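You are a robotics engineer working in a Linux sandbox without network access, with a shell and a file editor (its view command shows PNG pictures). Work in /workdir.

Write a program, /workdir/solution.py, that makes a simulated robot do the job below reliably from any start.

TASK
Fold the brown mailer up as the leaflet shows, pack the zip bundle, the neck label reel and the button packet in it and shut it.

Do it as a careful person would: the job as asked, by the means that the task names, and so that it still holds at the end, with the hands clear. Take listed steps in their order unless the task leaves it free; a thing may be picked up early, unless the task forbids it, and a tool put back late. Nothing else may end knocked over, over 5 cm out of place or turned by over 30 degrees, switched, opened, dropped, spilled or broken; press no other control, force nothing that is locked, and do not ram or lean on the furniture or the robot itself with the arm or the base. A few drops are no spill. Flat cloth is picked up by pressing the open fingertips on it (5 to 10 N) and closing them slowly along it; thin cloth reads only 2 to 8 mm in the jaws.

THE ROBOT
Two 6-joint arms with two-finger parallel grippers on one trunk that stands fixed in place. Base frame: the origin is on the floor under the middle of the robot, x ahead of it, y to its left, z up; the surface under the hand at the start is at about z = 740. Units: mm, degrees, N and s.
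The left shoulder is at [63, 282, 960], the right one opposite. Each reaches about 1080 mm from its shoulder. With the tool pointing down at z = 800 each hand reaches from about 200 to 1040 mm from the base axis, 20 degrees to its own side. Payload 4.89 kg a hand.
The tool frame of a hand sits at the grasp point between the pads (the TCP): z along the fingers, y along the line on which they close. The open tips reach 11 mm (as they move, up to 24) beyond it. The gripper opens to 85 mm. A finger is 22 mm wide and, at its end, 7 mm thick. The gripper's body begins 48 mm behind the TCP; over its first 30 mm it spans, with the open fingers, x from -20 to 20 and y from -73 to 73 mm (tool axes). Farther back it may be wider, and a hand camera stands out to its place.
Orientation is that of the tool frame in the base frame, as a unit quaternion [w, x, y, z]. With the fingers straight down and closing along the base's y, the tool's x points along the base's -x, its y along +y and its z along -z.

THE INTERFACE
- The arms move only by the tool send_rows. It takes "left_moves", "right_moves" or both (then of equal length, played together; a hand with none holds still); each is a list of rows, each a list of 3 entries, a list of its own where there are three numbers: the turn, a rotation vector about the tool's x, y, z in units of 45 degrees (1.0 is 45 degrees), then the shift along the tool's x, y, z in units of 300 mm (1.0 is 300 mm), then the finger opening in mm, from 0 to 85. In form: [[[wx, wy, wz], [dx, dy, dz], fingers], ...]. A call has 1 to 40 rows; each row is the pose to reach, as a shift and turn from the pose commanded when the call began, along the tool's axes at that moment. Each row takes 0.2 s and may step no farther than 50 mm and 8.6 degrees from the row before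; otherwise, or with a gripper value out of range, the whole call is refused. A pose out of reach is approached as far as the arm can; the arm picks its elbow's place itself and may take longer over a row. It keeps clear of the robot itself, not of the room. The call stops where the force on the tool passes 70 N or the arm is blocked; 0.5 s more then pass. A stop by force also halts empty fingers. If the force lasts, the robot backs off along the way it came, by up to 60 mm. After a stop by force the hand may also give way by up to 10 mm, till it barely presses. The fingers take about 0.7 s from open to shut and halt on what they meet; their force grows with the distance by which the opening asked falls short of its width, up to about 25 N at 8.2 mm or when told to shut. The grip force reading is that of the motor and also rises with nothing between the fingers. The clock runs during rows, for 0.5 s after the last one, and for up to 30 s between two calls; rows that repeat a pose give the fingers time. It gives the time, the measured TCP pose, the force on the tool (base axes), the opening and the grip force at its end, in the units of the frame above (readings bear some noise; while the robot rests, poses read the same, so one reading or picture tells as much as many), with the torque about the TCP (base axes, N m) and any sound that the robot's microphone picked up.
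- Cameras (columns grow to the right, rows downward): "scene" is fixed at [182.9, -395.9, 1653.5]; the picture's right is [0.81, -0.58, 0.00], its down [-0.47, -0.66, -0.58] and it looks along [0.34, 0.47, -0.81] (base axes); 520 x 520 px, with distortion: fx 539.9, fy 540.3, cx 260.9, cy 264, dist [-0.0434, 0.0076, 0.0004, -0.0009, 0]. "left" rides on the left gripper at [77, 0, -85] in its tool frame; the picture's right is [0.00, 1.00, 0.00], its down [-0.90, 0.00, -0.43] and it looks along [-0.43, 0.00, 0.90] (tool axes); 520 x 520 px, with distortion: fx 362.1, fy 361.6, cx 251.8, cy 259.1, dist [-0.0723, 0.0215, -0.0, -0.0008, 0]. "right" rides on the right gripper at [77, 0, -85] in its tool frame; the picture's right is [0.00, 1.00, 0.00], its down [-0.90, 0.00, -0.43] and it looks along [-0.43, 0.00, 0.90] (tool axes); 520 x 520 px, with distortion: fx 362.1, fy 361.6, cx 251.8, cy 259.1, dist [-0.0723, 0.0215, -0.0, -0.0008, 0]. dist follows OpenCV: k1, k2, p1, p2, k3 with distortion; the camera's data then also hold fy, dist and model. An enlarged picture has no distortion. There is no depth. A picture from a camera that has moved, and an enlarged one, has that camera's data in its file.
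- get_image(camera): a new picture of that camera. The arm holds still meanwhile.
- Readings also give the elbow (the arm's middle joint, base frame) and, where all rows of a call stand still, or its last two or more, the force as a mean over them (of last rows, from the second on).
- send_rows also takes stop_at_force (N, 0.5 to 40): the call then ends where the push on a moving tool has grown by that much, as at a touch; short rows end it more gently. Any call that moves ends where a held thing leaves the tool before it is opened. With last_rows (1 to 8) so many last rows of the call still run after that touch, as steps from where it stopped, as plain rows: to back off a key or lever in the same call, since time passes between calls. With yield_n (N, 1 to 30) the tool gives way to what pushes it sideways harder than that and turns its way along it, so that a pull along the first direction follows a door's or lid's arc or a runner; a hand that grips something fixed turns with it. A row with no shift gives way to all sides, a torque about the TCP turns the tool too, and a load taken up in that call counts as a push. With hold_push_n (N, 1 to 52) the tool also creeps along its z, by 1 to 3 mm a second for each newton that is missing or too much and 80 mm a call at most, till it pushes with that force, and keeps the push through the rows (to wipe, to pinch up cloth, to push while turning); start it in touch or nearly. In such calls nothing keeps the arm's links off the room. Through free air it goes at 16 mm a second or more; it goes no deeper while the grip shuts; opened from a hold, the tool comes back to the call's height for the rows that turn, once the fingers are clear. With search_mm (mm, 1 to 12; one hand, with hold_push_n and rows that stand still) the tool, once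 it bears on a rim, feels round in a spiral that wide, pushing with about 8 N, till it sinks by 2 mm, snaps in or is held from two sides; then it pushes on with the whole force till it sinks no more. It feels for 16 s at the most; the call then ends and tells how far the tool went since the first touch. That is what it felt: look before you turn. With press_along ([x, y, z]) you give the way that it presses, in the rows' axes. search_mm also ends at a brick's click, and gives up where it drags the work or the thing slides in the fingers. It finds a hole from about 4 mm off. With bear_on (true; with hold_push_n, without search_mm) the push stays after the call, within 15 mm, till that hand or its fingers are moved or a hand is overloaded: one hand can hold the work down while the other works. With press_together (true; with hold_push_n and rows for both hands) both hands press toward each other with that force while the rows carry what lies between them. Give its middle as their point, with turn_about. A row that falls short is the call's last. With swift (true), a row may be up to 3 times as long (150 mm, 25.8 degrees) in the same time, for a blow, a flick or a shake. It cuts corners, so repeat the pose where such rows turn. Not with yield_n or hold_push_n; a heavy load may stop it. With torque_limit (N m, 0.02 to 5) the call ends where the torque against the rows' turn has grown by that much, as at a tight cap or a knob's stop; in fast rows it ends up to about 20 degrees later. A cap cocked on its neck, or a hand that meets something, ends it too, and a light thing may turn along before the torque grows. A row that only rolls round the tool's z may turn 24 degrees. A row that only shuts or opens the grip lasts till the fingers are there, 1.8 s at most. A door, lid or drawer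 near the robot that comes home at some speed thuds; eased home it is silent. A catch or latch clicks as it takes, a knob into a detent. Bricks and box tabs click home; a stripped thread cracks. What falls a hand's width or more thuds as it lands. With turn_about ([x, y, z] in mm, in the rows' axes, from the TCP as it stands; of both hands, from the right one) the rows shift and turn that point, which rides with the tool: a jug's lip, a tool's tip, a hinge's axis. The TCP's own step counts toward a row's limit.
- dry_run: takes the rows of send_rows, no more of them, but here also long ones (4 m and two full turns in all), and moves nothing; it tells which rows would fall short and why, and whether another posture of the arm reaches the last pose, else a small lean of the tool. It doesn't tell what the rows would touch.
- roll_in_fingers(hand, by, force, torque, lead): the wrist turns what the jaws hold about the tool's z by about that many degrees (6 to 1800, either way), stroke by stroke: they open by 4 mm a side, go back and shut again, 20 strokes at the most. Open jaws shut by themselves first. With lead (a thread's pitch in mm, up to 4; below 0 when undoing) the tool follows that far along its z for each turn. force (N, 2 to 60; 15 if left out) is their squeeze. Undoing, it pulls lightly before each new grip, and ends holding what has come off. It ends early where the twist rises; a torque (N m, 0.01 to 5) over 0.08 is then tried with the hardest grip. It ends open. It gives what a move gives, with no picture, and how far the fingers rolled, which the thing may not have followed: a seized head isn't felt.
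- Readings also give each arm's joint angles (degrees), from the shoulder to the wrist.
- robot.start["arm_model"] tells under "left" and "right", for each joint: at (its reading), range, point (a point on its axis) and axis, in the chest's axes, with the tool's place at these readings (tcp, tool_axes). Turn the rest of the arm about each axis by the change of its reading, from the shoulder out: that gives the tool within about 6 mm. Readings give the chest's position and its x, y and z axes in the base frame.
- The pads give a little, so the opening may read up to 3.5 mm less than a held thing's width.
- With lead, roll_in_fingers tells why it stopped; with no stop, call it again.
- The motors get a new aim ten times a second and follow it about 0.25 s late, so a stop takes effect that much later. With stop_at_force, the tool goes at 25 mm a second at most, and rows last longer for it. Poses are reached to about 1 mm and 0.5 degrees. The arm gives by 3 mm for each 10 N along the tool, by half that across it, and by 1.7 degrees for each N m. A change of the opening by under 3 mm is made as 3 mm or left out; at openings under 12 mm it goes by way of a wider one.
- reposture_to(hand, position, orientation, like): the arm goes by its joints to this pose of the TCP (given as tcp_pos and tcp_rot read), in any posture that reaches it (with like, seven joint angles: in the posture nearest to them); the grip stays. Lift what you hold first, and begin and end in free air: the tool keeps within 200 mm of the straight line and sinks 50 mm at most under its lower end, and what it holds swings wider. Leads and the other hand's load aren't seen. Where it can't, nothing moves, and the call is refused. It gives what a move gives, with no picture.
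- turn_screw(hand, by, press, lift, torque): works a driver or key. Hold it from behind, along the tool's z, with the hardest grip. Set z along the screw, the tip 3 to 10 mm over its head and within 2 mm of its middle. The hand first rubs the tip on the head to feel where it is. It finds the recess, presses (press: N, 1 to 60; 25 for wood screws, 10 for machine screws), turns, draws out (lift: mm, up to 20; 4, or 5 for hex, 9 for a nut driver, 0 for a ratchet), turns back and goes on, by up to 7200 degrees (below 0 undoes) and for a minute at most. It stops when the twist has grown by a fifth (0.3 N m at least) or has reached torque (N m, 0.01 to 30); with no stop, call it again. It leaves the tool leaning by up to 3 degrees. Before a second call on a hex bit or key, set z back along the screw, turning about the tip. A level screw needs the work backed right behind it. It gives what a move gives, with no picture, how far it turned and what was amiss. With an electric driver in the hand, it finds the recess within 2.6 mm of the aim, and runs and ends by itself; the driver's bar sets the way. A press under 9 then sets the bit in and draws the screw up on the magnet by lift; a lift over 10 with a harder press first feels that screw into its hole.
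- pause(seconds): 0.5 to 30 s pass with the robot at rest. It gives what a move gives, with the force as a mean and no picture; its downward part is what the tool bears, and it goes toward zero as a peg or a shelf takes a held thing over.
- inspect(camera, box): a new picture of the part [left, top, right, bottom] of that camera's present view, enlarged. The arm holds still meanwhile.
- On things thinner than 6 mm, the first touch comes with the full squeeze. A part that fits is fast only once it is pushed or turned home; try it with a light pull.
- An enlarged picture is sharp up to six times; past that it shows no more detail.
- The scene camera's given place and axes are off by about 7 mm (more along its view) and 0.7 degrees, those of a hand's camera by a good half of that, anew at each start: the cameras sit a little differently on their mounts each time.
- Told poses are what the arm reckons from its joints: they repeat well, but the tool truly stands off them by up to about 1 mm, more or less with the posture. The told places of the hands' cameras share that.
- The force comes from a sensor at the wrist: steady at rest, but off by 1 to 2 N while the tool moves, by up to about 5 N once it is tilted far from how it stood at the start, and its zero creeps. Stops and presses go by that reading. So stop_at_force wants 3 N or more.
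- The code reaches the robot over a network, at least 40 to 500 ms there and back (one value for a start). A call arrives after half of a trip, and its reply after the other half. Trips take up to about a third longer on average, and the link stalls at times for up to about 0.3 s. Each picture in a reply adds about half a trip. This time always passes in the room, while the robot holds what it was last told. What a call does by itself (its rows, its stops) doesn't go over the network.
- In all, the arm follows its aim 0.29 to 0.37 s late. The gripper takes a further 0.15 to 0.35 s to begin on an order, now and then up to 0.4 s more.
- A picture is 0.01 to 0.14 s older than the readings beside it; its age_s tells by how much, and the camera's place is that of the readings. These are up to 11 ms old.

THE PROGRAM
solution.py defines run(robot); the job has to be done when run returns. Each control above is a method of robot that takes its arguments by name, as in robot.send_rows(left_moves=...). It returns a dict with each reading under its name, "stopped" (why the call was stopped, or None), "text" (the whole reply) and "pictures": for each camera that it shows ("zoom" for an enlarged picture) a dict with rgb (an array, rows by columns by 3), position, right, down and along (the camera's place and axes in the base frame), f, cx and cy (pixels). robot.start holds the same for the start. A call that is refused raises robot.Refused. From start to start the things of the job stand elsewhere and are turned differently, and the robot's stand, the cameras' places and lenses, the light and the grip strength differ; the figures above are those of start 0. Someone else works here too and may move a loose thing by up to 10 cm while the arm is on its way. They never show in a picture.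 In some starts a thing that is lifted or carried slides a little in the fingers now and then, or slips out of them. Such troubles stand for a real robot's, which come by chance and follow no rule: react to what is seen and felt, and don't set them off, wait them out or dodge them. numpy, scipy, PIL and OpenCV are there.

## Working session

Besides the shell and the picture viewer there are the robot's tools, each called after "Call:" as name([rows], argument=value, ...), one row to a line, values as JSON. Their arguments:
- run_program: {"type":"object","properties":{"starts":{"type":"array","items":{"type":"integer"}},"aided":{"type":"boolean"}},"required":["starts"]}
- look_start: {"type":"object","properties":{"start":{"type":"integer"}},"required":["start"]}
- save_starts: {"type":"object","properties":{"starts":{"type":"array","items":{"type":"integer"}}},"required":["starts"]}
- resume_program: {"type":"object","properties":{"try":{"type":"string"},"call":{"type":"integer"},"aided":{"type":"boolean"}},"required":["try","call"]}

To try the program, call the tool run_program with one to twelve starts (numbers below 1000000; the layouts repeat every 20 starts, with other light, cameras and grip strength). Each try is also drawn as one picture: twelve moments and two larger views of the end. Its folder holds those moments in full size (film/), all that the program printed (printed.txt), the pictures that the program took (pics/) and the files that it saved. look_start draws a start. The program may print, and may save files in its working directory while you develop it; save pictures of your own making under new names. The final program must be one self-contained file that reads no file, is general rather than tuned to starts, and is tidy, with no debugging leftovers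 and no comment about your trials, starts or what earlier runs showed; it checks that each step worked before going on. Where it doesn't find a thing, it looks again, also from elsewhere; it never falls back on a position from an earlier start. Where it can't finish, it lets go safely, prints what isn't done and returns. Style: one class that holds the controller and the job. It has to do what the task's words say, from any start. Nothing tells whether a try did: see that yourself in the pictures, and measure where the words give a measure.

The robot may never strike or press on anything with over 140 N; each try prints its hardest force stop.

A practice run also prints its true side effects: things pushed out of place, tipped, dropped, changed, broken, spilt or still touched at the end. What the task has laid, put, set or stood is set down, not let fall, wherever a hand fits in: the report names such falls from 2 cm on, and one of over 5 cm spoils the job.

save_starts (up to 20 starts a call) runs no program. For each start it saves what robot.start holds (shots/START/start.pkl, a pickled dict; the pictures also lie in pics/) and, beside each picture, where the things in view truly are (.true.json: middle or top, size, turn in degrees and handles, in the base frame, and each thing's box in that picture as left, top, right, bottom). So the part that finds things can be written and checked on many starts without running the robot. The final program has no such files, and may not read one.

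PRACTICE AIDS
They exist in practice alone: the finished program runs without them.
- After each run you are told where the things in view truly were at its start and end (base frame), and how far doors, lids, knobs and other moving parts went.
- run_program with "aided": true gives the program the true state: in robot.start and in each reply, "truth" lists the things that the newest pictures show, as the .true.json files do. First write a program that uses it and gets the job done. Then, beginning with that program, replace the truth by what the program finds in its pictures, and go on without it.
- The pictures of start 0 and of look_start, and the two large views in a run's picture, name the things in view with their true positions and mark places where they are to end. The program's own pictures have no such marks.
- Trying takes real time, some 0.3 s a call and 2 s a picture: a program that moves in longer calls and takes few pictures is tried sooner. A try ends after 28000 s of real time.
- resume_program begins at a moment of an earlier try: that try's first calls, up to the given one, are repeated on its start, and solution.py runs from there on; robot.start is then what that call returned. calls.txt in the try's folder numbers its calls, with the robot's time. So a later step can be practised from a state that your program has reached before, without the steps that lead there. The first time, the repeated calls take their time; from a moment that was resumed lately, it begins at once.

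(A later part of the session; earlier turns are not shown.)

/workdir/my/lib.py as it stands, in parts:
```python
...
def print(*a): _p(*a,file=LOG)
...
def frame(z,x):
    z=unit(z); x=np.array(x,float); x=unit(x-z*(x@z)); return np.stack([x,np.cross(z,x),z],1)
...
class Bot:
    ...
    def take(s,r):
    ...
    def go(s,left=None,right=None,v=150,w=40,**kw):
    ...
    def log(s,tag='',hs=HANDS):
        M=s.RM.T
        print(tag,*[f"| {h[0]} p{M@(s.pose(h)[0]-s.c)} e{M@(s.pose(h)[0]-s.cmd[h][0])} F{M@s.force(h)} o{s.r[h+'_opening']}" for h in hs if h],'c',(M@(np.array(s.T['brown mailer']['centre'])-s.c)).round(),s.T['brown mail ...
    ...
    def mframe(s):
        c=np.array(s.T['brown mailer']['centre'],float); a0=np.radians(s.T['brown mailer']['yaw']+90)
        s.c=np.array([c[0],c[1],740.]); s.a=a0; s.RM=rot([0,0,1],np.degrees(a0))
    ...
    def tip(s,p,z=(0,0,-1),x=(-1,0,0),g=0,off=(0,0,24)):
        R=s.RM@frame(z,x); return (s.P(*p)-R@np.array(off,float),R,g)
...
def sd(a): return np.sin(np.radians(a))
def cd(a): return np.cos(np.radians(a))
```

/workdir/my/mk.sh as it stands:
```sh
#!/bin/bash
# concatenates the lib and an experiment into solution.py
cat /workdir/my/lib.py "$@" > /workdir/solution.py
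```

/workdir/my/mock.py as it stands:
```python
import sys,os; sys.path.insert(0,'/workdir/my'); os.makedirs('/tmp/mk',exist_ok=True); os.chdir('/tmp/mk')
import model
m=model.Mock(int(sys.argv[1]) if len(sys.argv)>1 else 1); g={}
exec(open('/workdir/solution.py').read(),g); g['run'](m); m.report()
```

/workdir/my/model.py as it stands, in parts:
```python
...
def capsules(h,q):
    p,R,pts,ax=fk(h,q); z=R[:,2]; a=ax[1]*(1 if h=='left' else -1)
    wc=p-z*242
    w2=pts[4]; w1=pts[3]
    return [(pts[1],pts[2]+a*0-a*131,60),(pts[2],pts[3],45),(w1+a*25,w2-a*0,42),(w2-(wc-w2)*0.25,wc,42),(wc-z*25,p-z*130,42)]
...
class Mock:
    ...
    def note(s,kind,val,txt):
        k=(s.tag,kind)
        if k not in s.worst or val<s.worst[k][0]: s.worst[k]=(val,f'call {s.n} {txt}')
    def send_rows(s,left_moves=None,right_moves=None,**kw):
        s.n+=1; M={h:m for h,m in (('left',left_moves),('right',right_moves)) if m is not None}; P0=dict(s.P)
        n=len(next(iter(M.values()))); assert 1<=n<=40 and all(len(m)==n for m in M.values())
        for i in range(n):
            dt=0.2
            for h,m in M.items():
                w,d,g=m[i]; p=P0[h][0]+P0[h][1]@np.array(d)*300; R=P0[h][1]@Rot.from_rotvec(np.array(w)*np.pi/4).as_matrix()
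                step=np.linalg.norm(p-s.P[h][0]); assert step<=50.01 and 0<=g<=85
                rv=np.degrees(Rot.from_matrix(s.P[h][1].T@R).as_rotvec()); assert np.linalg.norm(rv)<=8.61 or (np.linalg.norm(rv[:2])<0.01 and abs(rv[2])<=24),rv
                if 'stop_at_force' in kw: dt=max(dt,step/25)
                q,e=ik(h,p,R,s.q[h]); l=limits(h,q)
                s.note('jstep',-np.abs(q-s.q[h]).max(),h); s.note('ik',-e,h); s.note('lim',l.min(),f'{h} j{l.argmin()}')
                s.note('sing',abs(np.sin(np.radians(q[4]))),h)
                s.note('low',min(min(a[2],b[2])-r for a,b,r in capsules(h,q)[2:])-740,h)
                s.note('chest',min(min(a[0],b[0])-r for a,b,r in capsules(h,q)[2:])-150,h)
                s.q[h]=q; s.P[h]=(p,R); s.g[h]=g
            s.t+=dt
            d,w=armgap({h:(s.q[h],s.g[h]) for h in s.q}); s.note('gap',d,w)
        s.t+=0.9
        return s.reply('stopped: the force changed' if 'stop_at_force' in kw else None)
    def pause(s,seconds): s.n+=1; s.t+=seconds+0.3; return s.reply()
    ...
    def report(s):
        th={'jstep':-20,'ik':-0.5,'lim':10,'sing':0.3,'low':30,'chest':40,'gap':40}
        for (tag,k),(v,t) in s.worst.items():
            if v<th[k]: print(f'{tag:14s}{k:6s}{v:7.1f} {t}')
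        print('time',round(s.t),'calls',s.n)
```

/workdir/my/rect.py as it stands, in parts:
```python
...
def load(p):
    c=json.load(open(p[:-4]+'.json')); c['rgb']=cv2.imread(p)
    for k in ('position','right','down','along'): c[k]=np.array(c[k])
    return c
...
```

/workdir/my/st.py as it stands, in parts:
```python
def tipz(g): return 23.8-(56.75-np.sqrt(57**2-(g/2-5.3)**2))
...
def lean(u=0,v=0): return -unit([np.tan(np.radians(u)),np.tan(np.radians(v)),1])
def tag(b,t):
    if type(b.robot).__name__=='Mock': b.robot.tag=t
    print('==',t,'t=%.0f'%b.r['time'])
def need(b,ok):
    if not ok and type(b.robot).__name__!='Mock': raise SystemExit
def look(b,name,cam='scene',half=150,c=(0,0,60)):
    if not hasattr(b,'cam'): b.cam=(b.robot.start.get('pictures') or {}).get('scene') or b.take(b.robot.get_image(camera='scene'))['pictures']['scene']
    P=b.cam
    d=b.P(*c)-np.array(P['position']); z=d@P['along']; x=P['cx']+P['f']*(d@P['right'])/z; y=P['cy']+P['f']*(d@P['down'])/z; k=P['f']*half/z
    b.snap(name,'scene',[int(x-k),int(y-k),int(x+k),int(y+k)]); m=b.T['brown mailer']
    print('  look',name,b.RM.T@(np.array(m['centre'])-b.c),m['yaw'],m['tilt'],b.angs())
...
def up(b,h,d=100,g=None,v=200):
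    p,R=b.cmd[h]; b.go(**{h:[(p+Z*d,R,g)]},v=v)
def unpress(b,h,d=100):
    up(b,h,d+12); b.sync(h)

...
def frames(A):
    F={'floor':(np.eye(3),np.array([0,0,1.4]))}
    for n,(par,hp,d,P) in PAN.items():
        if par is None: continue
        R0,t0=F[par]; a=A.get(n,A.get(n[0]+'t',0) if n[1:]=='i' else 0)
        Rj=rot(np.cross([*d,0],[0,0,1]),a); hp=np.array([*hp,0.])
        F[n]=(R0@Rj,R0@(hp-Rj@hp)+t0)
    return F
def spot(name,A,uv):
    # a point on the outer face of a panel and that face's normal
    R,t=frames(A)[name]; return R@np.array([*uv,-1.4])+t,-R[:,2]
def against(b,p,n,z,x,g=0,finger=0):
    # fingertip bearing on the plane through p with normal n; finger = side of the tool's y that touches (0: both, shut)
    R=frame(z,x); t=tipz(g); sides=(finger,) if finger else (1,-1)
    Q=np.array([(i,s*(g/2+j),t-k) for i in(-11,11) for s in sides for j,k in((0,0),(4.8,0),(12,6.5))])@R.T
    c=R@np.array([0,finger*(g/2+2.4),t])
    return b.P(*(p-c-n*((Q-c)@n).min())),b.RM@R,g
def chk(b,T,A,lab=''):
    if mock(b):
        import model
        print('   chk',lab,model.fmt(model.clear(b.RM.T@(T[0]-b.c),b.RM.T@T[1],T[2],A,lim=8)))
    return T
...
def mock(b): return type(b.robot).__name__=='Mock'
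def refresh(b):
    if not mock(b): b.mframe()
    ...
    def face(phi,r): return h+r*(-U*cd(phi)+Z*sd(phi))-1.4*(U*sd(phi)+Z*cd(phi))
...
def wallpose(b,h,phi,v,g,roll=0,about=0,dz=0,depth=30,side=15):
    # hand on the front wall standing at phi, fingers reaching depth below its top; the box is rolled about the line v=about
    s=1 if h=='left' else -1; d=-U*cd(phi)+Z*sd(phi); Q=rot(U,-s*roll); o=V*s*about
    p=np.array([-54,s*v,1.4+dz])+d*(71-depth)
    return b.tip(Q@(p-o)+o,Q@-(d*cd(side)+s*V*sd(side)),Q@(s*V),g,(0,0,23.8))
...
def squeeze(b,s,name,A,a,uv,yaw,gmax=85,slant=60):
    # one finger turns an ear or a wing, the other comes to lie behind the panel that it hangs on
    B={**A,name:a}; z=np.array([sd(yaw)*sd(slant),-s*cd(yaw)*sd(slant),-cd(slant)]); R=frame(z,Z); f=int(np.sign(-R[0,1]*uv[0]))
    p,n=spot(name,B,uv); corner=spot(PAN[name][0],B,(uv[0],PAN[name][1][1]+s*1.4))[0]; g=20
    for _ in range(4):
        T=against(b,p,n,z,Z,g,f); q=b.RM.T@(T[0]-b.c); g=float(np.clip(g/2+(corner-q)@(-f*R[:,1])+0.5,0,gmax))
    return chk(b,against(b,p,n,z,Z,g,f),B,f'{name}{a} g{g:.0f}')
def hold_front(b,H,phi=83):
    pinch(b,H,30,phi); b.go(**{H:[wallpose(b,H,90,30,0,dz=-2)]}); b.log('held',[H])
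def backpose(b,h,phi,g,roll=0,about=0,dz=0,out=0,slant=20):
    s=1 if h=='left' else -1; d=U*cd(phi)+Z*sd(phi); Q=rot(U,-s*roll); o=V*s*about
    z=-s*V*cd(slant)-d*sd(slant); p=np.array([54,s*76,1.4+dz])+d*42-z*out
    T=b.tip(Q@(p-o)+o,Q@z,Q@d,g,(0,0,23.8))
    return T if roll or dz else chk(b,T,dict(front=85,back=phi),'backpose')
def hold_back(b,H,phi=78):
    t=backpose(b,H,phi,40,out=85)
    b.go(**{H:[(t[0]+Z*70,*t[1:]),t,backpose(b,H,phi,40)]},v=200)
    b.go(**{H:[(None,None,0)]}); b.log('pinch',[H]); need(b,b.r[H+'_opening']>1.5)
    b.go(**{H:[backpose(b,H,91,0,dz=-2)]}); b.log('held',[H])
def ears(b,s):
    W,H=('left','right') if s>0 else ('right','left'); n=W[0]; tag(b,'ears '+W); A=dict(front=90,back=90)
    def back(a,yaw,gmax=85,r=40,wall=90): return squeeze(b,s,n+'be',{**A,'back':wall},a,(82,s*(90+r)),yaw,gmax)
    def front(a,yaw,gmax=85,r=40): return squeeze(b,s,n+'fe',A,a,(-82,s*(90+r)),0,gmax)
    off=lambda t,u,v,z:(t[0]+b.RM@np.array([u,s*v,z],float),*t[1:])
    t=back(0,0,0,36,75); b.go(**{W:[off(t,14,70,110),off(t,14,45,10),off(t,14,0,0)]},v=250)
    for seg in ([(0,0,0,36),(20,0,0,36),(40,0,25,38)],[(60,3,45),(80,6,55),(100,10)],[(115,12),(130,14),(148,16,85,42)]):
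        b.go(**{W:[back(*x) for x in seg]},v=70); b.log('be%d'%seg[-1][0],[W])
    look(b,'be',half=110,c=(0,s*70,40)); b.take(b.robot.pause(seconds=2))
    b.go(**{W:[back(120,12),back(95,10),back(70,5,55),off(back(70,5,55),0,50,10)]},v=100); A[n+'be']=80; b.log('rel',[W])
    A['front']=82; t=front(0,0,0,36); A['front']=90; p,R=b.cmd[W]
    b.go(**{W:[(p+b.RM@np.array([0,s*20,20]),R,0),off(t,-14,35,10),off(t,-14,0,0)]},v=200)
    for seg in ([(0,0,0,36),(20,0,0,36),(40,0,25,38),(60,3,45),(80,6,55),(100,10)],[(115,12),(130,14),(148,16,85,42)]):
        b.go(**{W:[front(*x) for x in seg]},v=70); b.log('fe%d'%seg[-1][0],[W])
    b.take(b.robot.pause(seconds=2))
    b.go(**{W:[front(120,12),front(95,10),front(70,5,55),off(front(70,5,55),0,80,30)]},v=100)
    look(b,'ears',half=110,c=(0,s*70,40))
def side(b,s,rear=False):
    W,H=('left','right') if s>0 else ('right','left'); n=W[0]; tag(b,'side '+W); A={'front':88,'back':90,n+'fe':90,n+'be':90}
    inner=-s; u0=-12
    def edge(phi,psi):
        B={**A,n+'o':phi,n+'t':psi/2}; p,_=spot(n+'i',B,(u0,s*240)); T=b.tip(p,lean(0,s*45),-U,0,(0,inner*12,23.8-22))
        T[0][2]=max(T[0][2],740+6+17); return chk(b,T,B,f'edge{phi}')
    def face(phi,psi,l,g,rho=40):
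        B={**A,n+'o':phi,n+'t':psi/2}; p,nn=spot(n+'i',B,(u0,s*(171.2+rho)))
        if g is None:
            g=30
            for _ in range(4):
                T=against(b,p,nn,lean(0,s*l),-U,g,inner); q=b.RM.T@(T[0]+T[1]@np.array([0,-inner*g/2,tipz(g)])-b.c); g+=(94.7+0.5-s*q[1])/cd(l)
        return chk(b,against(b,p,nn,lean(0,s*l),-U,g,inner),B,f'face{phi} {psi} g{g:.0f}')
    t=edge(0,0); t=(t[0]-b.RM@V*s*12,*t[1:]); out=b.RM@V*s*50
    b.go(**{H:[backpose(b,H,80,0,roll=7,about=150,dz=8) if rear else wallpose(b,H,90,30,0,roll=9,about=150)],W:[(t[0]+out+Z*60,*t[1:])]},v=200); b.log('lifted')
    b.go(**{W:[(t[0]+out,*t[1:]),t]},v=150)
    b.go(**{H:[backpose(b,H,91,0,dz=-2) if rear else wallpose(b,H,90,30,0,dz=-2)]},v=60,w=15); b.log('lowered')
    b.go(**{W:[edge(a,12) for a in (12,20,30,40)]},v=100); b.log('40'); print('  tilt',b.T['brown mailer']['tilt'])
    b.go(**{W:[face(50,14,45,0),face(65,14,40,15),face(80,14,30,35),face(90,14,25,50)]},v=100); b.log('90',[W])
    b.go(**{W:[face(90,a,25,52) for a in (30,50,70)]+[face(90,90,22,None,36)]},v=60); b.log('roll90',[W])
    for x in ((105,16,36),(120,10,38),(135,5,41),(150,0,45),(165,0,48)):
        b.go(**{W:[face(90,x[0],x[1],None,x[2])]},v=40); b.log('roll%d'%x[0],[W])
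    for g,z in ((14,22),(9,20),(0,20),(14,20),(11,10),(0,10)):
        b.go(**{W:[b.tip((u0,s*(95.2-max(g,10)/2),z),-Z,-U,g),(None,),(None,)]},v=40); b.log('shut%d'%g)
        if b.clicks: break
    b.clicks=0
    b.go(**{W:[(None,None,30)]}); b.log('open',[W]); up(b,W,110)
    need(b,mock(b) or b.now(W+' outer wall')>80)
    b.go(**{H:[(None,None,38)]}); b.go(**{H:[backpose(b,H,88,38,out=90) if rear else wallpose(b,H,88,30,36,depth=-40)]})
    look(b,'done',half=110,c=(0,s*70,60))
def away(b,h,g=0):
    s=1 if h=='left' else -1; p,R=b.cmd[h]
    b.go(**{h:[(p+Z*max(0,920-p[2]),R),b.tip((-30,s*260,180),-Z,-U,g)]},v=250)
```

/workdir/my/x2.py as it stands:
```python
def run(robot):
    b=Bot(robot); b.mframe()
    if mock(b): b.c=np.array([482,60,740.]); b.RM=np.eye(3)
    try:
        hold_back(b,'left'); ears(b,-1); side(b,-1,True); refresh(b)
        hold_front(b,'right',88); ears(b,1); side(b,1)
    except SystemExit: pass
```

View /workdir/my/m.png

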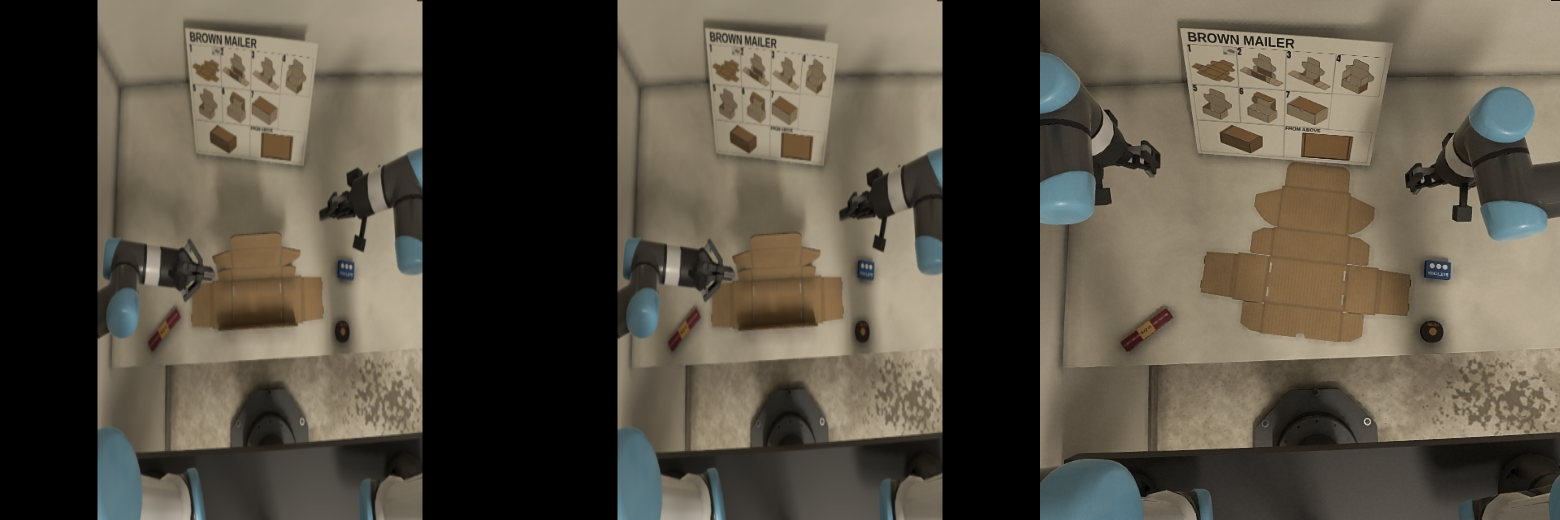

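```bash
cd /workdir/my
python3 - <<'E'
s=open('model.py').read()
s=s.replace("                s.note('chest'","                s.note('wall',620-max(max(a[1],b[1])+r for a,b,r in capsules(h,q)),h)\n                s.note('chest'")
s=s.replace("'gap':40}","'gap':40,'wall':40}")
open('model.py','w').write(s)
E
python3 mock.py; cat tab.py | head -30; python3 tab.py
```

```text
              wall     -7.7 call 1 left
side right    wall     -7.5 call 38 left
ears left     wall    -16.9 call 43 left
side left     wall    -22.7 call 56 left
side left     gap      25.9 call 64 lknu2--grip
time 131 calls 77
import json, pickle, numpy as np
for i in range(20):
    T={}
    for c in ('left','right','scene'):
        for t in json.load(open(f'shots/{i}/pics/000_{c}.true.json'))['things']: T[t['name']]=t
    s=pickle.load(open(f'shots/{i}/start.pkl','rb'))
    m=T['brown mailer']
    print(i,'mailer',m['centre'],m['size'],m['yaw'],'in',T['brown mailer inside']['size'], 'chest',s['chest position'], 'L',s['left_tcp_pos'],'R',s['right_tcp_pos'])
    for k,t in T.items():
        if not k.startswith('brown mailer'): print('     ',k,t.get('centre'),t.get('size'),t.get('yaw'))Traceback (most recent call last):
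  File "/workdir/my/tab.py", line 5, in <module>
    for t in json.load(open(f'shots/{i}/pics/000_{c}.true.json'))['things']: T[t['name']]=t
                       ~~~~^^^^^^^^^^^^^^^^^^^^^^^^^^^^^^^^^^^^^
FileNotFoundError: [Errno 2] No such file or directory: 'shots/0/pics/000_left.true.json'
```

```bash
cd /workdir/my; python3 - <<'E'
s=open('st.py').read()
s=s.replace("    b.go(**{H:[backpose(b,H,91,0,dz=-2)]}); b.log('held',[H])\ndef ears","    b.c[1]=0; b.go(**{H:[backpose(b,H,phi,0,dz=3)]},v=60)\n    b.go(**{H:[backpose(b,H,91,0,dz=-2)]}); b.log('held',[H])\ndef ears")
s=s.replace("T=b.tip(p,lean(0,s*45),-U,0,(0,inner*12,23.8-22))","T=b.tip(p,lean(0,s*40),-U,0,(0,inner*12,23.8-22))").replace("face(50,14,45,0),face(65,14,40,15)","face(50,14,40,0),face(65,14,38,15)").replace("out=b.RM@V*s*50","out=b.RM@V*s*42")
s=s.replace("[off(t,14,70,110),off(t,14,45,10),off(t,14,0,0)]","[off(t,14,45,110),off(t,14,35,10),off(t,14,0,0)]")
open('st.py','w').write(s)
open('x2.py','w').write('''def run(robot):
    b=Bot(robot); b.mframe()
    if mock(b): b.c=np.array([482,60,740.]); b.RM=np.eye(3)
    try:
        hold_back(b,'right'); ears(b,1); side(b,1,True); refresh(b)
        hold_front(b,'left',88); ears(b,-1); side(b,-1)
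    except SystemExit: pass
''')
E
./mk.sh st.py x2.py; python3 mock.py; cd ..; python3 - <<'E'
import json
for i in range(20):
    T={}
    for c in ('left','right','scene'):
        for t in json.load(open(f'shots/{i}/pics/000_{c}.true.json'))['things']: T[t['name']]=t
    f=lambda k:'%4d %4d %4d'%(*T[k]['centre'][:2],T[k]['yaw']) if k in T else '     ?        '
    print('%2d'%i,*[f(k) for k in('brown mailer','zip bundle','neck label reel','button packet')],sep=' | ')
E
```

```text
side left     sing      0.3 call 19 right
side left     wall     35.2 call 19 left
side right    gap      26.0 call 65 lplug-grip
time 134 calls 78
 0 |  533   40  -79 |  602  371 -114 |  576 -383   61 |  453 -226    0
 1 |  522   34  -99 |  428  399  126 |  400 -248  -98 |  542 -274   82
 2 |  615   96  -94 |  563  473  -61 |  551 -208  -70 |  657 -311 -179
 3 |  581   27  -97 |  717  322 -153 |  536 -264   -2 |  698 -345   25
 4 |  472   31 -112 |  428  469  140 |  634 -311   -9 |  392 -299  -48
 5 |  506   -3  -79 |  540  438  164 |  591 -331  176 |  637 -247  100
 6 |  457   30  -71 |  480  335 -152 |  658 -230   -2 |  653 -349 -161
 7 |  523  -46  -71 |  545  291   82 |  494 -296   -2 |  773 -183  158
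 8 |  579   92 -127 |  529  411 -176 |      ?         |  694 -198  103
 9 |  511   72 -111 |  644  397  139 |  669 -229   96 |  698 -305  173
10 |  663  159 -157 |  620  359 -164 |  513 -110    9 |  673 -204   68
11 |  526  107  -89 |  701  404 -130 |  500 -201   53 |  667 -169  -62
12 |  590  130 -104 |  762  503 -101 |  680 -332  172 |  582 -301    5
13 |  663   74  -58 |  778  429  173 |  860 -168  -48 |  653 -291 -141
14 |  489  168  -80 |  585  490 -133 |  462 -208   50 |  675  -11 -162
15 |  480   21 -132 |  566  340  125 |  599 -314 -107 |  458 -221  102
16 |  426  113  -96 |  618  430  -19 |  422 -244   61 |  508 -197  -57
17 |  585   66  -79 |  661  381   -2 |  567 -352  167 |  585 -277  -10
18 |  600   38  -95 |  565  458   71 |  811 -285    8 |  483 -156  -80
19 |  452    6 -104 |  456  462  104 |  556 -275 -155 |  674 -262 -112
```

Call:
resume_program(try="019_start1", call=46, aided=true)

```text
start 1: the program ran to its end; ended at 297 s after 77 calls; force stops 0; side effects: none; picture: runs/022_start1/film.png
truly, at the start (base frame, mm): brown mailer middle [522.0, 34.0, 741.0], turned -99.0 degrees; zip bundle middle [428.0, 399.0, 748.0], turned 126.0 degrees; brown mailer inside top [526.0, 34.0, 743.0], turned -99.0 degrees; neck label reel middle [400.0, -248.0, 748.0], turned -98.0 degrees; button packet middle [542.0, -274.0, 748.0], turned 82.0 degrees; brown mailer right lid wing middle [681.0, -99.0, 741.0], turned to 0.0 degrees (shut 90.0, open 0.0); brown mailer right back ear middle [592.0, -91.0, 741.0], turned to 0.0 degrees (shut 90.0, open 0.0); brown mailer right inner wall middle [491.0, -169.0, 741.0], turned to 0.0 degrees (shut 90.0, open 0.0); brown mailer right wall top middle [497.0, -132.0, 741.0],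 turned to 0.0 degrees (shut 90.0, open 0.0); brown mailer right outer wall middle [503.0, -93.0, 741.0], turned to -0.0 degrees (shut 90.0, open 0.0); brown mailer lid middle [698.0, 8.0, 741.0], turned to -0.0 degrees (shut 90.0, open 0.0); brown mailer tuck flap middle [781.0, -5.0, 741.0], turned to -0.0 degrees (shut 90.0, open 0.0); brown mailer back wall middle [611.0, 21.0, 741.0], turned to -0.0 degrees (shut 90.0, open 0.0); brown mailer left inner wall middle [553.0, 238.0, 741.0], turned to 0.0 degrees (shut 90.0, open 0.0); brown mailer left wall top middle [547.0, 200.0, 741.0], turned to 0.0 degrees (shut 90.0, open 0.0); brown mailer left back ear middle [626.0, 134.0, 741.0], turned to 0.0 degrees (shut 90.0, open 0.0)
truly, at the end (base frame, mm): brown mailer middle [478.0, -8.0, 741.0], turned -89.0 degrees; zip bundle middle [428.0, 399.0, 748.0], turned 126.0 degrees; brown mailer inside top [482.0, -8.0, 743.0], turned -89.0 degrees; neck label reel middle [400.0, -248.0, 748.0], turned -98.0 degrees; button packet middle [547.0, -285.0, 748.0], turned 84.0 degrees; brown mailer right wall top middle [480.0, -98.0, 813.0], turned to 83.1 degrees (shut 90.0, open 0.0); brown mailer right lid wing middle [539.0, -115.0, 864.0], turned to -0.9 degrees (shut 90.0, open 0.0); brown mailer left wall top middle [477.0, 82.0, 813.0], turned to 78.7 degrees (shut 90.0, open 0.0); brown mailer front wall middle [424.0, -9.0, 777.0], turned to 90.0 degrees (shut 90.0, open 0.0); brown mailer right inner wall middle [480.0, -94.0, 778.0], turned to 96.2 degrees (shut 90.0, open 0.0); brown mailer right outer wall middle [480.0, -101.0, 777.0], turned to 89.6 degrees (shut 90.0, open 0.0); brown mailer right front ear middle [450.0, -98.0, 776.0], turned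 to 89.5 degrees (shut 90.0, open 0.0); brown mailer right back ear middle [511.0, -98.0, 776.0], turned to 89.5 degrees (shut 90.0, open 0.0); brown mailer left front ear middle [447.0, 82.0, 776.0], turned to 89.5 degrees (shut 90.0, open 0.0); brown mailer lid middle [537.0, -7.0, 865.0], turned to -0.4 degrees (shut 90.0, open 0.0); brown mailer left inner wall middle [477.0, 78.0, 779.0], turned to 100.6 degrees (shut 90.0, open 0.0)
truly, parts that move: brown mailer right lid wing turns from 90 (shut) to 0 (open) degrees: 0 at the start, -0.9 to 0 on the way, -0.9 at the end; brown mailer right back ear turns from 90 (shut) to 0 (open) degrees: 0 at the start, -1.1 to 144.8 on the way, 89.5 at the end; brown mailer right inner wall turns from 90 (shut) to 0 (open) degrees: 0 at the start, 0 to 97.2 on the way, 96.2 at the end; brown mailer right wall top turns from 90 (shut) to 0 (open) degrees: 0 at the start, 0 to 91 on the way, 83.1 at the end; brown mailer right outer wall turns from 90 (shut) to 0 (open) degrees: -0 at the start, -0 to 90.1 on the way, 89.6 at the end; brown mailer lid turns from 90 (shut) to 0 (open) degrees: -0 at the start, -0.5 to 1.3 on the way, -0.4 at the end; brown mailer tuck flap turns from 90 (shut) to 0 (open) degrees: -0 at the start, -0 to 0.3 on the way, 0.3 at the end; brown mailer back wall turns from 90 (shut) to 0 (open) degrees: -0 at the start, -0 to 91.7 on the way, 82.5 at the end
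```

```bash
cd /workdir; cut -c1-250 runs/022*/log.txt | sed 's/ e\[[^]]*\]//g'
```

```text
pinch | r p[ 64.2 -98.4  50.1] F[-2.9 -4.3 -0.5] o3.0 c [0. 0. 2.] -89.0 b=78
held | r p[ 53.8 -98.7  51.3] F[-0.5 -4.1  5.4] o3.0 c [ 1. -0.  2.] -89.0 b=92
== ears left t=141
be40 | l p[ 47.7 145.8  41.3] F[-1.8 -1.5  0.4] o16.3 c [-4. -3.  2.] -86.0 b=91 lbe=24 rbe=3
be100 | l p[ 32.1 112.7  40.4] F[-3.1  0.4 -0.5] o39.6 c [-2. -2.  2.] -87.0 b=91 lbe=100 rbe=2
be148 | l p[39.6 82.9 40.2] F[-3.2 -1.1 -0.7] o35.9 c [0. 0. 2.] -89.0 b=91 lbe=147
  look be [0. 0. 2.] -89.0 0 b=91 lbe=147
rel | l p[ 35.1 182.   50.4] F[-3.5 -2.  -0.1] o32.9 c [0. 0. 2.] -89.0 b=91 lbe=85
fe100 | l p[-35.8 109.4  40.7] F[-3.7  0.1  0.1] o40.0 c [ 2. -1.  2.] -89.0 b=92 lbe=85 lfe=100
fe148 | l p[-42.3  78.7  40.9] F[-3.3  0.4  0.1] o27.4 c [-0. -1.  2.] -88.0 b=92 f=89 lbe=85 lfe=145
  look ears [ 1. -0.  2.] -89.0 0 b=91 lfe=83
== side left t=174
lifted | l p[-12.2 280.4  82.1] F[-2.9 -1.  -0.6] o0.0 | r p[  62.2 -106.3   65.2] F[-2.8 -4.8 -1.2] o3.0 c [-0. -2. 25.] -89.0 b=77 f=83 rO=2
lowered | l p[-12.6 238.5  22.7] F[-3.   1.2 -0.4] o0.0 | r p[ 52.6 -99.3  50.8] F[-1.4 -6.8  4.6] o3.0 c [-1. -1.  1.] -89.0 b=91 lI=5 lO=10 lT=6
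40 | l p[-12.5 206.   98.7] F[-2.1  0.2 -0.7] o0.0 | r p[ 52.5 -98.9  50.9] F[-1.7 -5.3  4.6] o3.0 c [-1. -1.  2.] -89.0 b=91 lI=8 lO=38 lT=9
  tilt 0
90 | l p[-11.4 120.7 126.7] F[-2.6  0.9  2.3] o55.9 c [-2. -9.  8.] -88.0 b=91 lbe=88 lfe=84 lI=18 lO=65 lT=17 rO=3
roll90 | l p[-11.4  83.1  91.9] F[-1.6  1.2  3.1] o44.4 c [-1. -9.  5.] -89.0 b=91 lbe=90 lfe=90 lI=15 lO=90 lT=75 rO=2
roll105 | l p[-11.9  80.5  86. ] F[-0.8  0.5  4.1] o41.4 c [ -1. -10.   4.] -89.0 b=90 lbe=90 lfe=90 lI=27 lO=90 lT=83
roll120 | l p[-11.5  78.4  78.4] F[-1.   0.   2.9] o41.4 c [-0. -9.  4.] -89.0 b=90 lbe=90 lfe=90 lI=43 lO=90 lT=86
roll135 | l p[-12.   78.4  69.2] F[-1.2 -1.1  1.7] o38.1 c [-0. -9.  5.] -89.0 b=90 f=83 lbe=90 lfe=90 lI=59 lO=90 lT=89 rO=2
roll150 | l p[-11.8  79.2  60. ] F[-0.2 -1.2  1.6] o32.6 c [-0. -8.  5.] -89.0 b=90 f=84 lbe=90 lfe=89 lI=73 lO=90 lT=90 rO=2
roll165 | l p[-10.4  80.6  54.5] F[  1.2 -12.2   6.7] o24.8 c [-0. -7.  3.] -90.0 b=90 f=84 lbe=89 lfe=89 lI=76 lO=89 lT=89
shut14 | l p[-9.3 82.  52.8] F[  0.7 -16.5  13.5] o19.2 | r p[ 51.6 -94.8  48.5] F[-3.8 11.2 -5. ] o3.3 c [-0. -5.  1.] -91.0 b=90 f=84 lbe=89 lfe=89 lI=86 lO=89 lT=82
shut9 | l p[-9.6 83.1 52.8] F[ -0.1 -19.   18.7] o16.6 | r p[ 51.6 -94.9  48.6] F[-3.7 11.1 -5.6] o3.3 c [-0. -5.  1.] -91.0 b=90 f=84 lbe=89 lfe=89 lI=94 lO=89 lT=77
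shut0 | l p[-9.5 83.5 52.8] F[ -0.2 -18.1  19. ] o15.9 | r p[ 51.6 -94.9  48.6] F[-3.4 10.6 -5.2] o3.3 c [-0. -5.  1.] -91.0 b=90 f=84 lbe=90 lfe=89 lI=97 lO=89 lT=75
shut14 | l p[-10.7  86.   45.8] F[ 0.6 -6.9  3.6] o15.5 | r p[ 52.2 -97.   49.6] F[-2.8  4.  -1.4] o3.3 c [ 1. -7.  3.] -90.0 b=90 f=84 lbe=90 lfe=90 lI=109 lO=90 lT=69
shut11 | l p[-11.1  86.1  36.6] F[ -0.2 -10.9   6. ] o12.9 | r p[ 52.1 -96.6  49.4] F[-2.8  5.8 -2.5] o3.3 c [ 1. -6.  2.] -91.0 b=90 f=84 lbe=90 lfe=90 lI=103 lO=90 lT=77
shut0 | l p[-11.   85.6  36.4] F[ -0.3 -14.7   5. ] o9.6 | r p[ 52.  -95.3  49.5] F[-3.   9.6 -2.1] o3.3 c [ 1. -5.  2.] -91.0 b=90 f=84 lbe=90 lfe=90 lI=102 lO=90 lT=78
open | l p[-10.4  82.6  38.6] F[-0.8  0.4  0. ] o30.3 c [-1. -9.  3.] -89.0 b=91 f=84 lbe=90 lfe=90 lI=101 lO=90 lT=78
  look done [-1.2 -9.   1. ] -89.0 0 lbe=90 lfe=90 lI=101 lO=90 lT=78
pinch | l p[-56.3  36.   65. ] F[-1.8  0.2 -0.5] o3.0 c [-1.  1.  2.] -89.0 f=88 lbe=90 lfe=90 lI=101 lO=90 lT=78
held | l p[-53.4  36.   64.9] F[-2.6  0.2  4.2] o3.0 c [0. 0. 2.] -89.0 f=90 lbe=90 lfe=90 lI=101 lO=90 lT=79
== ears right t=228
be40 | r p[  47.4 -145.7   41.3] F[-0.4 -3.5 -0.2] o16.6 c [-1.  0.  2.] -90.0 f=90 lbe=90 lfe=90 lI=101 lO=90 lT=79 rbe=35
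be100 | r p[  31.2 -113.    40.5] F[-2.  -5.1 -0.2] o39.6 c [0. 0. 2.] -89.0 f=90 lbe=90 lfe=90 lI=101 lO=90 lT=79 rbe=100
be148 | r p[ 39.4 -83.   40.7] F[-2.2 -4.6  0.3] o35.9 c [0. 1. 1.] -89.0 b=90 f=90 lfe=90 lI=101 lO=90 lT=79 rbe=145
  look be [0. 1. 1.] -89.0 0 b=90 f=90 lfe=90 lI=101 lO=90 lT=79 rbe=145
rel | r p[  35.1 -182.5   51.6] F[-2.4 -2.7 -0.5] o32.9 c [0. 1. 1.] -89.0 f=90 lbe=90 lfe=90 lI=101 lO=90 lT=79 rbe=84
fe100 | r p[ -36.4 -110.    40.8] F[-2.7 -5.  -0.3] o40.3 c [1. 1. 1.] -88.0 f=90 lbe=90 lfe=90 lI=101 lO=90 lT=79 rbe=84 rfe=98
fe148 | r p[-43.2 -78.2  41. ] F[-2.1 -3.9  0.2] o27.8 c [0. 1. 1.] -89.0 b=91 f=90 lbe=90 lfe=90 lI=101 lO=90 lT=79 rbe=84 rfe=148
  look ears [0. 1. 1.] -89.0 0 b=90 f=90 lbe=90 lfe=90 lI=101 lO=90 lT=79 rfe=85
== side right t=255
lifted | l p[-53.6  47.3  82. ] F[-2.1 -0.3 -0.2] o3.0 | r p[ -12.7 -280.4   83.7] F[-2.5 -1.5 -0.8] o0.0 c [-1.  2. 20.] -89.0 b=90 f=85 lbe=90 lfe=90 lI=101 lO=90 lT=79 rfe=85
lowered | l p[-54.3  36.8  64.8] F[-2.   2.4  2.2] o3.0 | r p[ -13.1 -238.4   24. ] F[-2.  -4.2 -0.6] o0.0 c [-1.  1.  2.] -89.0 b=89 f=90 lbe=90 lfe=90 lI=101 lO=90 lT=79 rI=6 rO=9 rT=6
40 | l p[-54.   36.4  64.5] F[-1.8  1.3  3. ] o3.0 | r p[ -13.  -206.1   99.3] F[-2.  -3.3 -0.5] o0.0 c [-1.  1.  1.] -89.0 b=82 f=90 lbe=90 lfe=90 lI=101 lO=90 lT=79 rI=8 rO=38 rT=9
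  tilt 0
90 | r p[ -12.9 -120.6  126.2] F[-1.9 -2.5 -0.7] o49.6 c [-1.  1.  2.] -89.0 f=90 lfe=90 lI=101 lO=90 lT=79 rbe=90 rfe=90 rI=6 rO=90 rT=7
roll90 | r p[-12.2 -83.3  91. ] F[-1.9 -0.8  1.4] o44.4 c [-1.  1.  2.] -89.0 f=90 lfe=90 lI=101 lO=90 lT=79 rbe=89 rfe=89 rI=12 rO=88 rT=74
roll105 | r p[-12.2 -80.7  85.2] F[-0.7 -1.1  2.7] o41.4 c [-1.  1.  1.] -89.0 f=90 lfe=90 lI=101 lO=90 lT=79 rbe=89 rfe=89 rI=12 rO=89 rT=86
roll120 | r p[-12.  -78.6  78. ] F[-0.5 -1.1  2.7] o41.4 c [-1.  1.  1.] -89.0 f=90 lfe=90 lI=101 lO=90 lT=79 rbe=89 rfe=89 rI=25 rO=89 rT=88
roll135 | r p[-12.2 -78.4  69. ] F[-0.6  0.1  2.4] o37.7 c [-1.  1.  1.] -89.0 f=90 lfe=90 lI=101 lO=90 lT=79 rbe=89 rfe=89 rI=42 rO=89 rT=90
roll150 | r p[-12.3 -79.4  60.5] F[0.3 0.7 2. ] o31.8 c [-1.  1.  2.] -89.0 f=90 lfe=90 lI=101 lO=90 lT=79 rbe=89 rfe=89 rI=58 rO=89 rT=90
roll165 | r p[-12.3 -83.3  52.9] F[-0.5  1.8  4.8] o21.5 c [-1.  1.  1.] -89.0 f=90 lbe=90 lfe=90 lI=101 lO=90 lT=79 rbe=90 rfe=89 rI=73 rO=89 rT=91
shut14 | l p[-54.   35.9  64. ] F[-0.9 -3.1  2. ] o3.0 | r p[-12.4 -85.2  52.2] F[-2.1  7.  15.1] o20.0 c [-1.  1.  1.] -89.0 f=90 lbe=90 lfe=90 lI=101 lO=90 lT=79 rbe=89 rfe=89 rI=82 rO=89 rT=85
shut9 | l p[-54.   35.9  64. ] F[-0.8 -3.3  1.9] o3.0 | r p[-12.3 -85.9  52. ] F[-3.5 10.3 19.4] o18.5 c [-1.  0.  1.] -89.0 f=90 lbe=90 lfe=90 lI=101 lO=90 lT=79 rbe=89 rfe=89 rI=87 rO=89 rT=81
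shut0 | l p[-54.   35.8  64. ] F[-0.9 -3.7  2.2] o3.0 | r p[-12.3 -86.1  52. ] F[-3.4 10.  19.9] o18.1 c [-1.  0.  1.] -89.0 f=90 lbe=90 lfe=90 lI=101 lO=90 lT=79 rbe=89 rfe=89 rI=89 rO=89 rT=80
shut14 | l p[-54.   35.8  64. ] F[-0.7 -3.1  1.9] o3.0 | r p[-12.3 -85.9  51.6] F[-2.7  3.5 19.1] o18.1 c [-1.  0.  1.] -89.0 f=90 lbe=90 lfe=90 lI=101 lO=90 lT=79 rbe=89 rfe=89 rI=90 rO=89 rT=79
   SOUND heard: click, click
shut11 | l p[-54.   36.2  64. ] F[-1.7 -1.1  3.5] o3.0 | r p[-11.7 -89.3  38.7] F[-0.3 -1.5 14. ] o9.2 c [-1.  1.  1.] -89.0 f=90 lbe=90 lfe=90 lI=101 lO=90 lT=79 rbe=90 rfe=90 rI=97 rO=90 rT=83
open | r p[-11.8 -89.3  38.5] F[-0.2  0.3  1. ] o29.6 c [-1.  1.  2.] -89.0 f=90 lbe=90 lfe=90 lI=101 lO=90 lT=79 rbe=90 rfe=90 rI=96 rO=90 rT=83
  look done [-1.  1.  1.] -89.0 0 f=90 lfe=90 lI=101 lT=79 rbe=90 rfe=90 rI=96 rO=90 rT=83
```

```bash
cd /workdir/my
cat > st2.py <<'E'
def press_top(b,s):
    W='left' if s>0 else 'right'; T=lambda z:b.tip((-8,s*88.5,z),-Z,-U,0,(0,0,23.8))
    b.go(**{W:[T(130),T(82)]},v=200)
    for F in (15,20):
        b.go(**{W:[T(60)]},v=12,stop_at_force=F); b.log('top',[W])
    b.go(**{W:[T(130)]}); b.log('off',[W])
def twist(b,s,top=116,sig=0):
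    W='left' if s>0 else 'right'; tag(b,'twist'); A=dict(front=90,back=88,lo=90,ro=90,lt=90,rt=90,lfe=90,rfe=90,lbe=90,rbe=90)
    def T(a,g,out=0):
        B={**A,'tuck':a}; R,t=frames(B)['tuck']; d=R[:,0]; z=-s*V*cd(sig)-d*sd(sig)
        return chk(b,b.tip(R@np.array([229.6+42,s*52,0])+t-z*out,z,d,g,(0,0,23.8)),B,f'tw{a}')
    t=T(0,40,60); b.go(**{W:[t,T(0,40)]},v=200); b.go(**{W:[(None,None,0)]}); b.log('grip',[W]); need(b,b.r[W+'_opening']>1.5)
    for seg in ((15,30,45,60),(75,90,105,top)): b.go(**{W:[T(a,0) for a in seg]}); b.log('tw',[W])
    b.take(b.robot.pause(seconds=3))
    b.go(**{W:[T(a,0) for a in (100,85,68)]}); b.go(**{W:[(None,None,30)]}); b.go(**{W:[T(68,30,110)]}); b.log('rel',[W])
BOX=dict(front=90,back=88,lo=90,ro=90,lt=90,rt=90,lfe=90,rfe=90,lbe=90,rbe=90,tuck=65)
def wing(b,s,top=158):
    W='left' if s>0 else 'right'; n=W[0]; tag(b,'wing '+W)
    def T(a,gmax=85,r=48,lid=2): return squeeze(b,s,n+'wing',{**BOX,'lid':lid},a,(187,s*(82+r)),0,gmax)
    off=lambda t,u,v,z:(t[0]+b.RM@np.array([u,s*v,z],float),*t[1:])
    t=T(0,0,48,-2); b.go(**{W:[off(t,14,45,10),off(t,14,0,0)]},v=200)
    for seg in ([(0,0,48,0),(15,0,48,8),(40,25,48,8)],[(60,50,48,6),(80,60,48,4),(100,)],[(115,),(130,),(145,),(top,)]):
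        b.go(**{W:[T(*x) for x in seg]},v=70); b.log('w%d'%seg[-1][0],[W])
    b.take(b.robot.pause(seconds=2))
    b.go(**{W:[T(130),T(100),T(75,60),off(T(75,60),0,50,20)]},v=100); b.log('rel',[W])
def hold_top(b,H,l=22):
    s=1 if H=='left' else -1; g=70
    T=lambda z:chk(b,b.tip((0,s*85.5,z+9.2*np.tan(np.radians(l))),lean(0,s*l),s*V,g,(-11,0,tipz(g))),{**BOX,H[0]+'wing':90},'top')
    t=T(84); b.go(**{H:[(t[0]+b.RM@np.array([0,s*35,25]),*t[1:]),t]},v=200)
    b.go(**{H:[T(62)]},v=12,stop_at_force=6)
    b.go(**{H:[(None,)]*5},hold_push_n=25,bear_on=True,press_along=(-b.cmd[H][1][2]).tolist()); b.log('press',[H])
def cage(b,s):
    W='left' if s>0 else 'right'; tag(b,'cage'); A={**BOX,'back':89,'lwing':90,'rwing':90}
    def T(a,th,d,l,slack=0,v=10):
        B={**A,'lid':a,'tuck':th}; z=lean(l,0); R=frame(z,s*V); f=int(np.sign(-R[0,1])); p,n=spot('tuck',B,(229.6+d,s*v)); q,m=spot('lid',B,(180,0)); g=45
        for _ in range(4):
            t=against(b,p,n,z,s*V,g,f); e=b.RM.T@(t[0]-b.c)+R[:,2]*tipz(g)-f*R[:,1]*g/2; g=min(85,g+(q-e)@m/(-f*R[:,1]@m)+slack)
        return chk(b,against(b,p,n,z,s*V,g,f),B,f'cage{a} {th} g{g:.0f}')
    def lid(a,e,g,l=0):
        B={**A,'lid':a,'tuck':180-a-12}; z=lean(l,0); R=frame(z,s*V); f=int(np.sign(R[0,1]))
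        return chk(b,against(b,*spot('lid',B,(125+e,s*10)),z,s*V,g,f),B,f'lid{a}')
    t=T(0,55,40,10,12); b.go(**{W:[(t[0]+b.RM@np.array([0,s*120,45]),*t[1:]),(t[0]+Z*35,*t[1:]),t]},v=200)
    for seg in ([(3,70,40,10,12),(5,85,40,10,12),(6,100,40,10,10),(7,112,40,10,8)],[(12,114,40,8),(20,114,40,5),(30,114,38,0)],[(38,115,36,-5),(46,116,35,-10)],[(52,116,35,-10),(58,116,34,-10)],[(63,113,30,-10),(67,110,26,-10)]):
        b.go(**{W:[T(*x) for x in seg]},v=50); b.log('c%d'%seg[-1][0],[W])
        if seg[-1][0] in (7,46,67): look(b,'cage',half=130,c=(0,0,90))
    b.go(**{W:[lid(67,62,70,-8),lid(72,66,75,-5),lid(78,70,80,0)]},v=40); b.log('l78',[W])
    unpress(b,'right' if s>0 else 'left',60); away(b,'right' if s>0 else 'left')
    b.go(**{W:[lid(84,80,80),lid(87,88,80)]},v=40); b.log('l87',[W])
    b.go(**{W:[lid(98,88,80)]},v=10,stop_at_force=15); b.log('home',[W])
    b.take(b.robot.pause(seconds=2)); up(b,W,80,v=40); b.log('off',[W]); away(b,W)
    look(b,'shut',half=130,c=(0,0,60)); b.take(b.robot.pause(seconds=5)); b.log('end',[W])
def let_go(b,H,phi=90):
    b.go(**{H:[(None,None,36)]}); b.go(**{H:[wallpose(b,H,phi,30,36,depth=-40)]})
E
cat > x3.py <<'E'
def run(robot):
    b=Bot(robot); b.mframe()
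    if mock(b): b.c=np.array([478,-8,740.]); b.RM=np.eye(3)
    try:
        away(b,'right'); press_top(b,1); refresh(b)
        hold_front(b,'left',90); twist(b,-1); wing(b,-1); look(b,'w1',half=150,c=(0,0,100))
        b.go(left=[(None,None,36)]); p,R=b.cmd['left']; b.go(left=[(p+b.RM@np.array([-5,10,40]),R),(p+b.RM@np.array([-20,170,60]),R)]); refresh(b)
        hold_top(b,'right'); wing(b,1); look(b,'w2',half=150,c=(0,0,100)); refresh(b); cage(b,1)
    except SystemExit: pass
E
./mk.sh st.py st2.py x3.py; python3 mock.py; grep -E "chk (tw|rwing|top|cage|lid)" /tmp/mk/log.txt | uniq | cut -c8-150
```

```text
twist         jstep   -23.1 call 9 right
twist         sing      0.1 call 9 right
time 124 calls 55
tw0 
tw15 tuck:-1pad+
tw30 tuck:-1pad+
tw45 tuck:-1pad+
tw60 tuck:-1pad+
tw75 tuck:-1pad+
tw90 tuck:-1pad+
tw105 tuck:-1pad+ rwing:6knu2-
tw116 tuck:-1pad+ rwing:-1knu2-
tw100 tuck:-1pad+
tw85 tuck:-1pad+
tw68 tuck:-1pad+
tw68 
rwing0 g0 rwing:-1fin-
rwing15 g0 rwing:-1fin-
rwing40 g24 rwing:-1fin-
rwing60 g37 rwing:0pad-
rwing80 g45 rwing:-0pad-
rwing100 g48 lid:0pad+ rwing:-0pad-
rwing115 g46 lid:0pad+ rwing:-0pad-
rwing130 g41 lid:1pad+ rwing:0pad-
rwing145 g32 lid:0pad+ tuck:8fin2+ rwing:-0pad-
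rwing158 g23 lid:1pad+ tuck:5knu+ rwing:0pad-
rwing130 g41 lid:1pad+ rwing:0pad-
rwing100 g48 lid:0pad+ rwing:-0pad-
rwing75 g44 rwing:-0pad-
top tuck:4plug rwing:2pad-
top front:5fin+ back:7fin- rfe:-1pad+ rbe:-1pad- rwing:6fin- ro:-1pad+ rt:-1fin+ ri:-1pad+
cage0 55 g43 tuck:-0pad-
cage3 70 g49 tuck:0pad-
cage5 85 g52 tuck:0pad-
cage6 100 g50 tuck:-0pad-
cage7 112 g47 lid:8pad+ tuck:0pad-
cage12 114 g39 lid:-0pad+ tuck:-0pad-
cage20 114 g41 lid:0pad+ tuck:0pad-
cage30 114 g40 lid:-0pad+ tuck:-0pad-
cage38 115 g39 lid:-0pad+ tuck:-0pad-
cage46 116 g40 lid:0pad+ tuck:0pad-
cage52 116 g43 lid:-0pad+ tuck:-0pad-
cage58 116 g47 lid:0pad+ tuck:0pad-
cage63 113 g47 lid:-0pad+ tuck:-0pad-
cage67 110 g46 lid:-0pad+ tuck:-0pad-
lid67 lid:-0pad+
lid72 lid:-0pad+
lid78 lid:0pad+
lid84 lid:0pad+
lid87 lid:-0pad+
lid98 lid:0pad+
```

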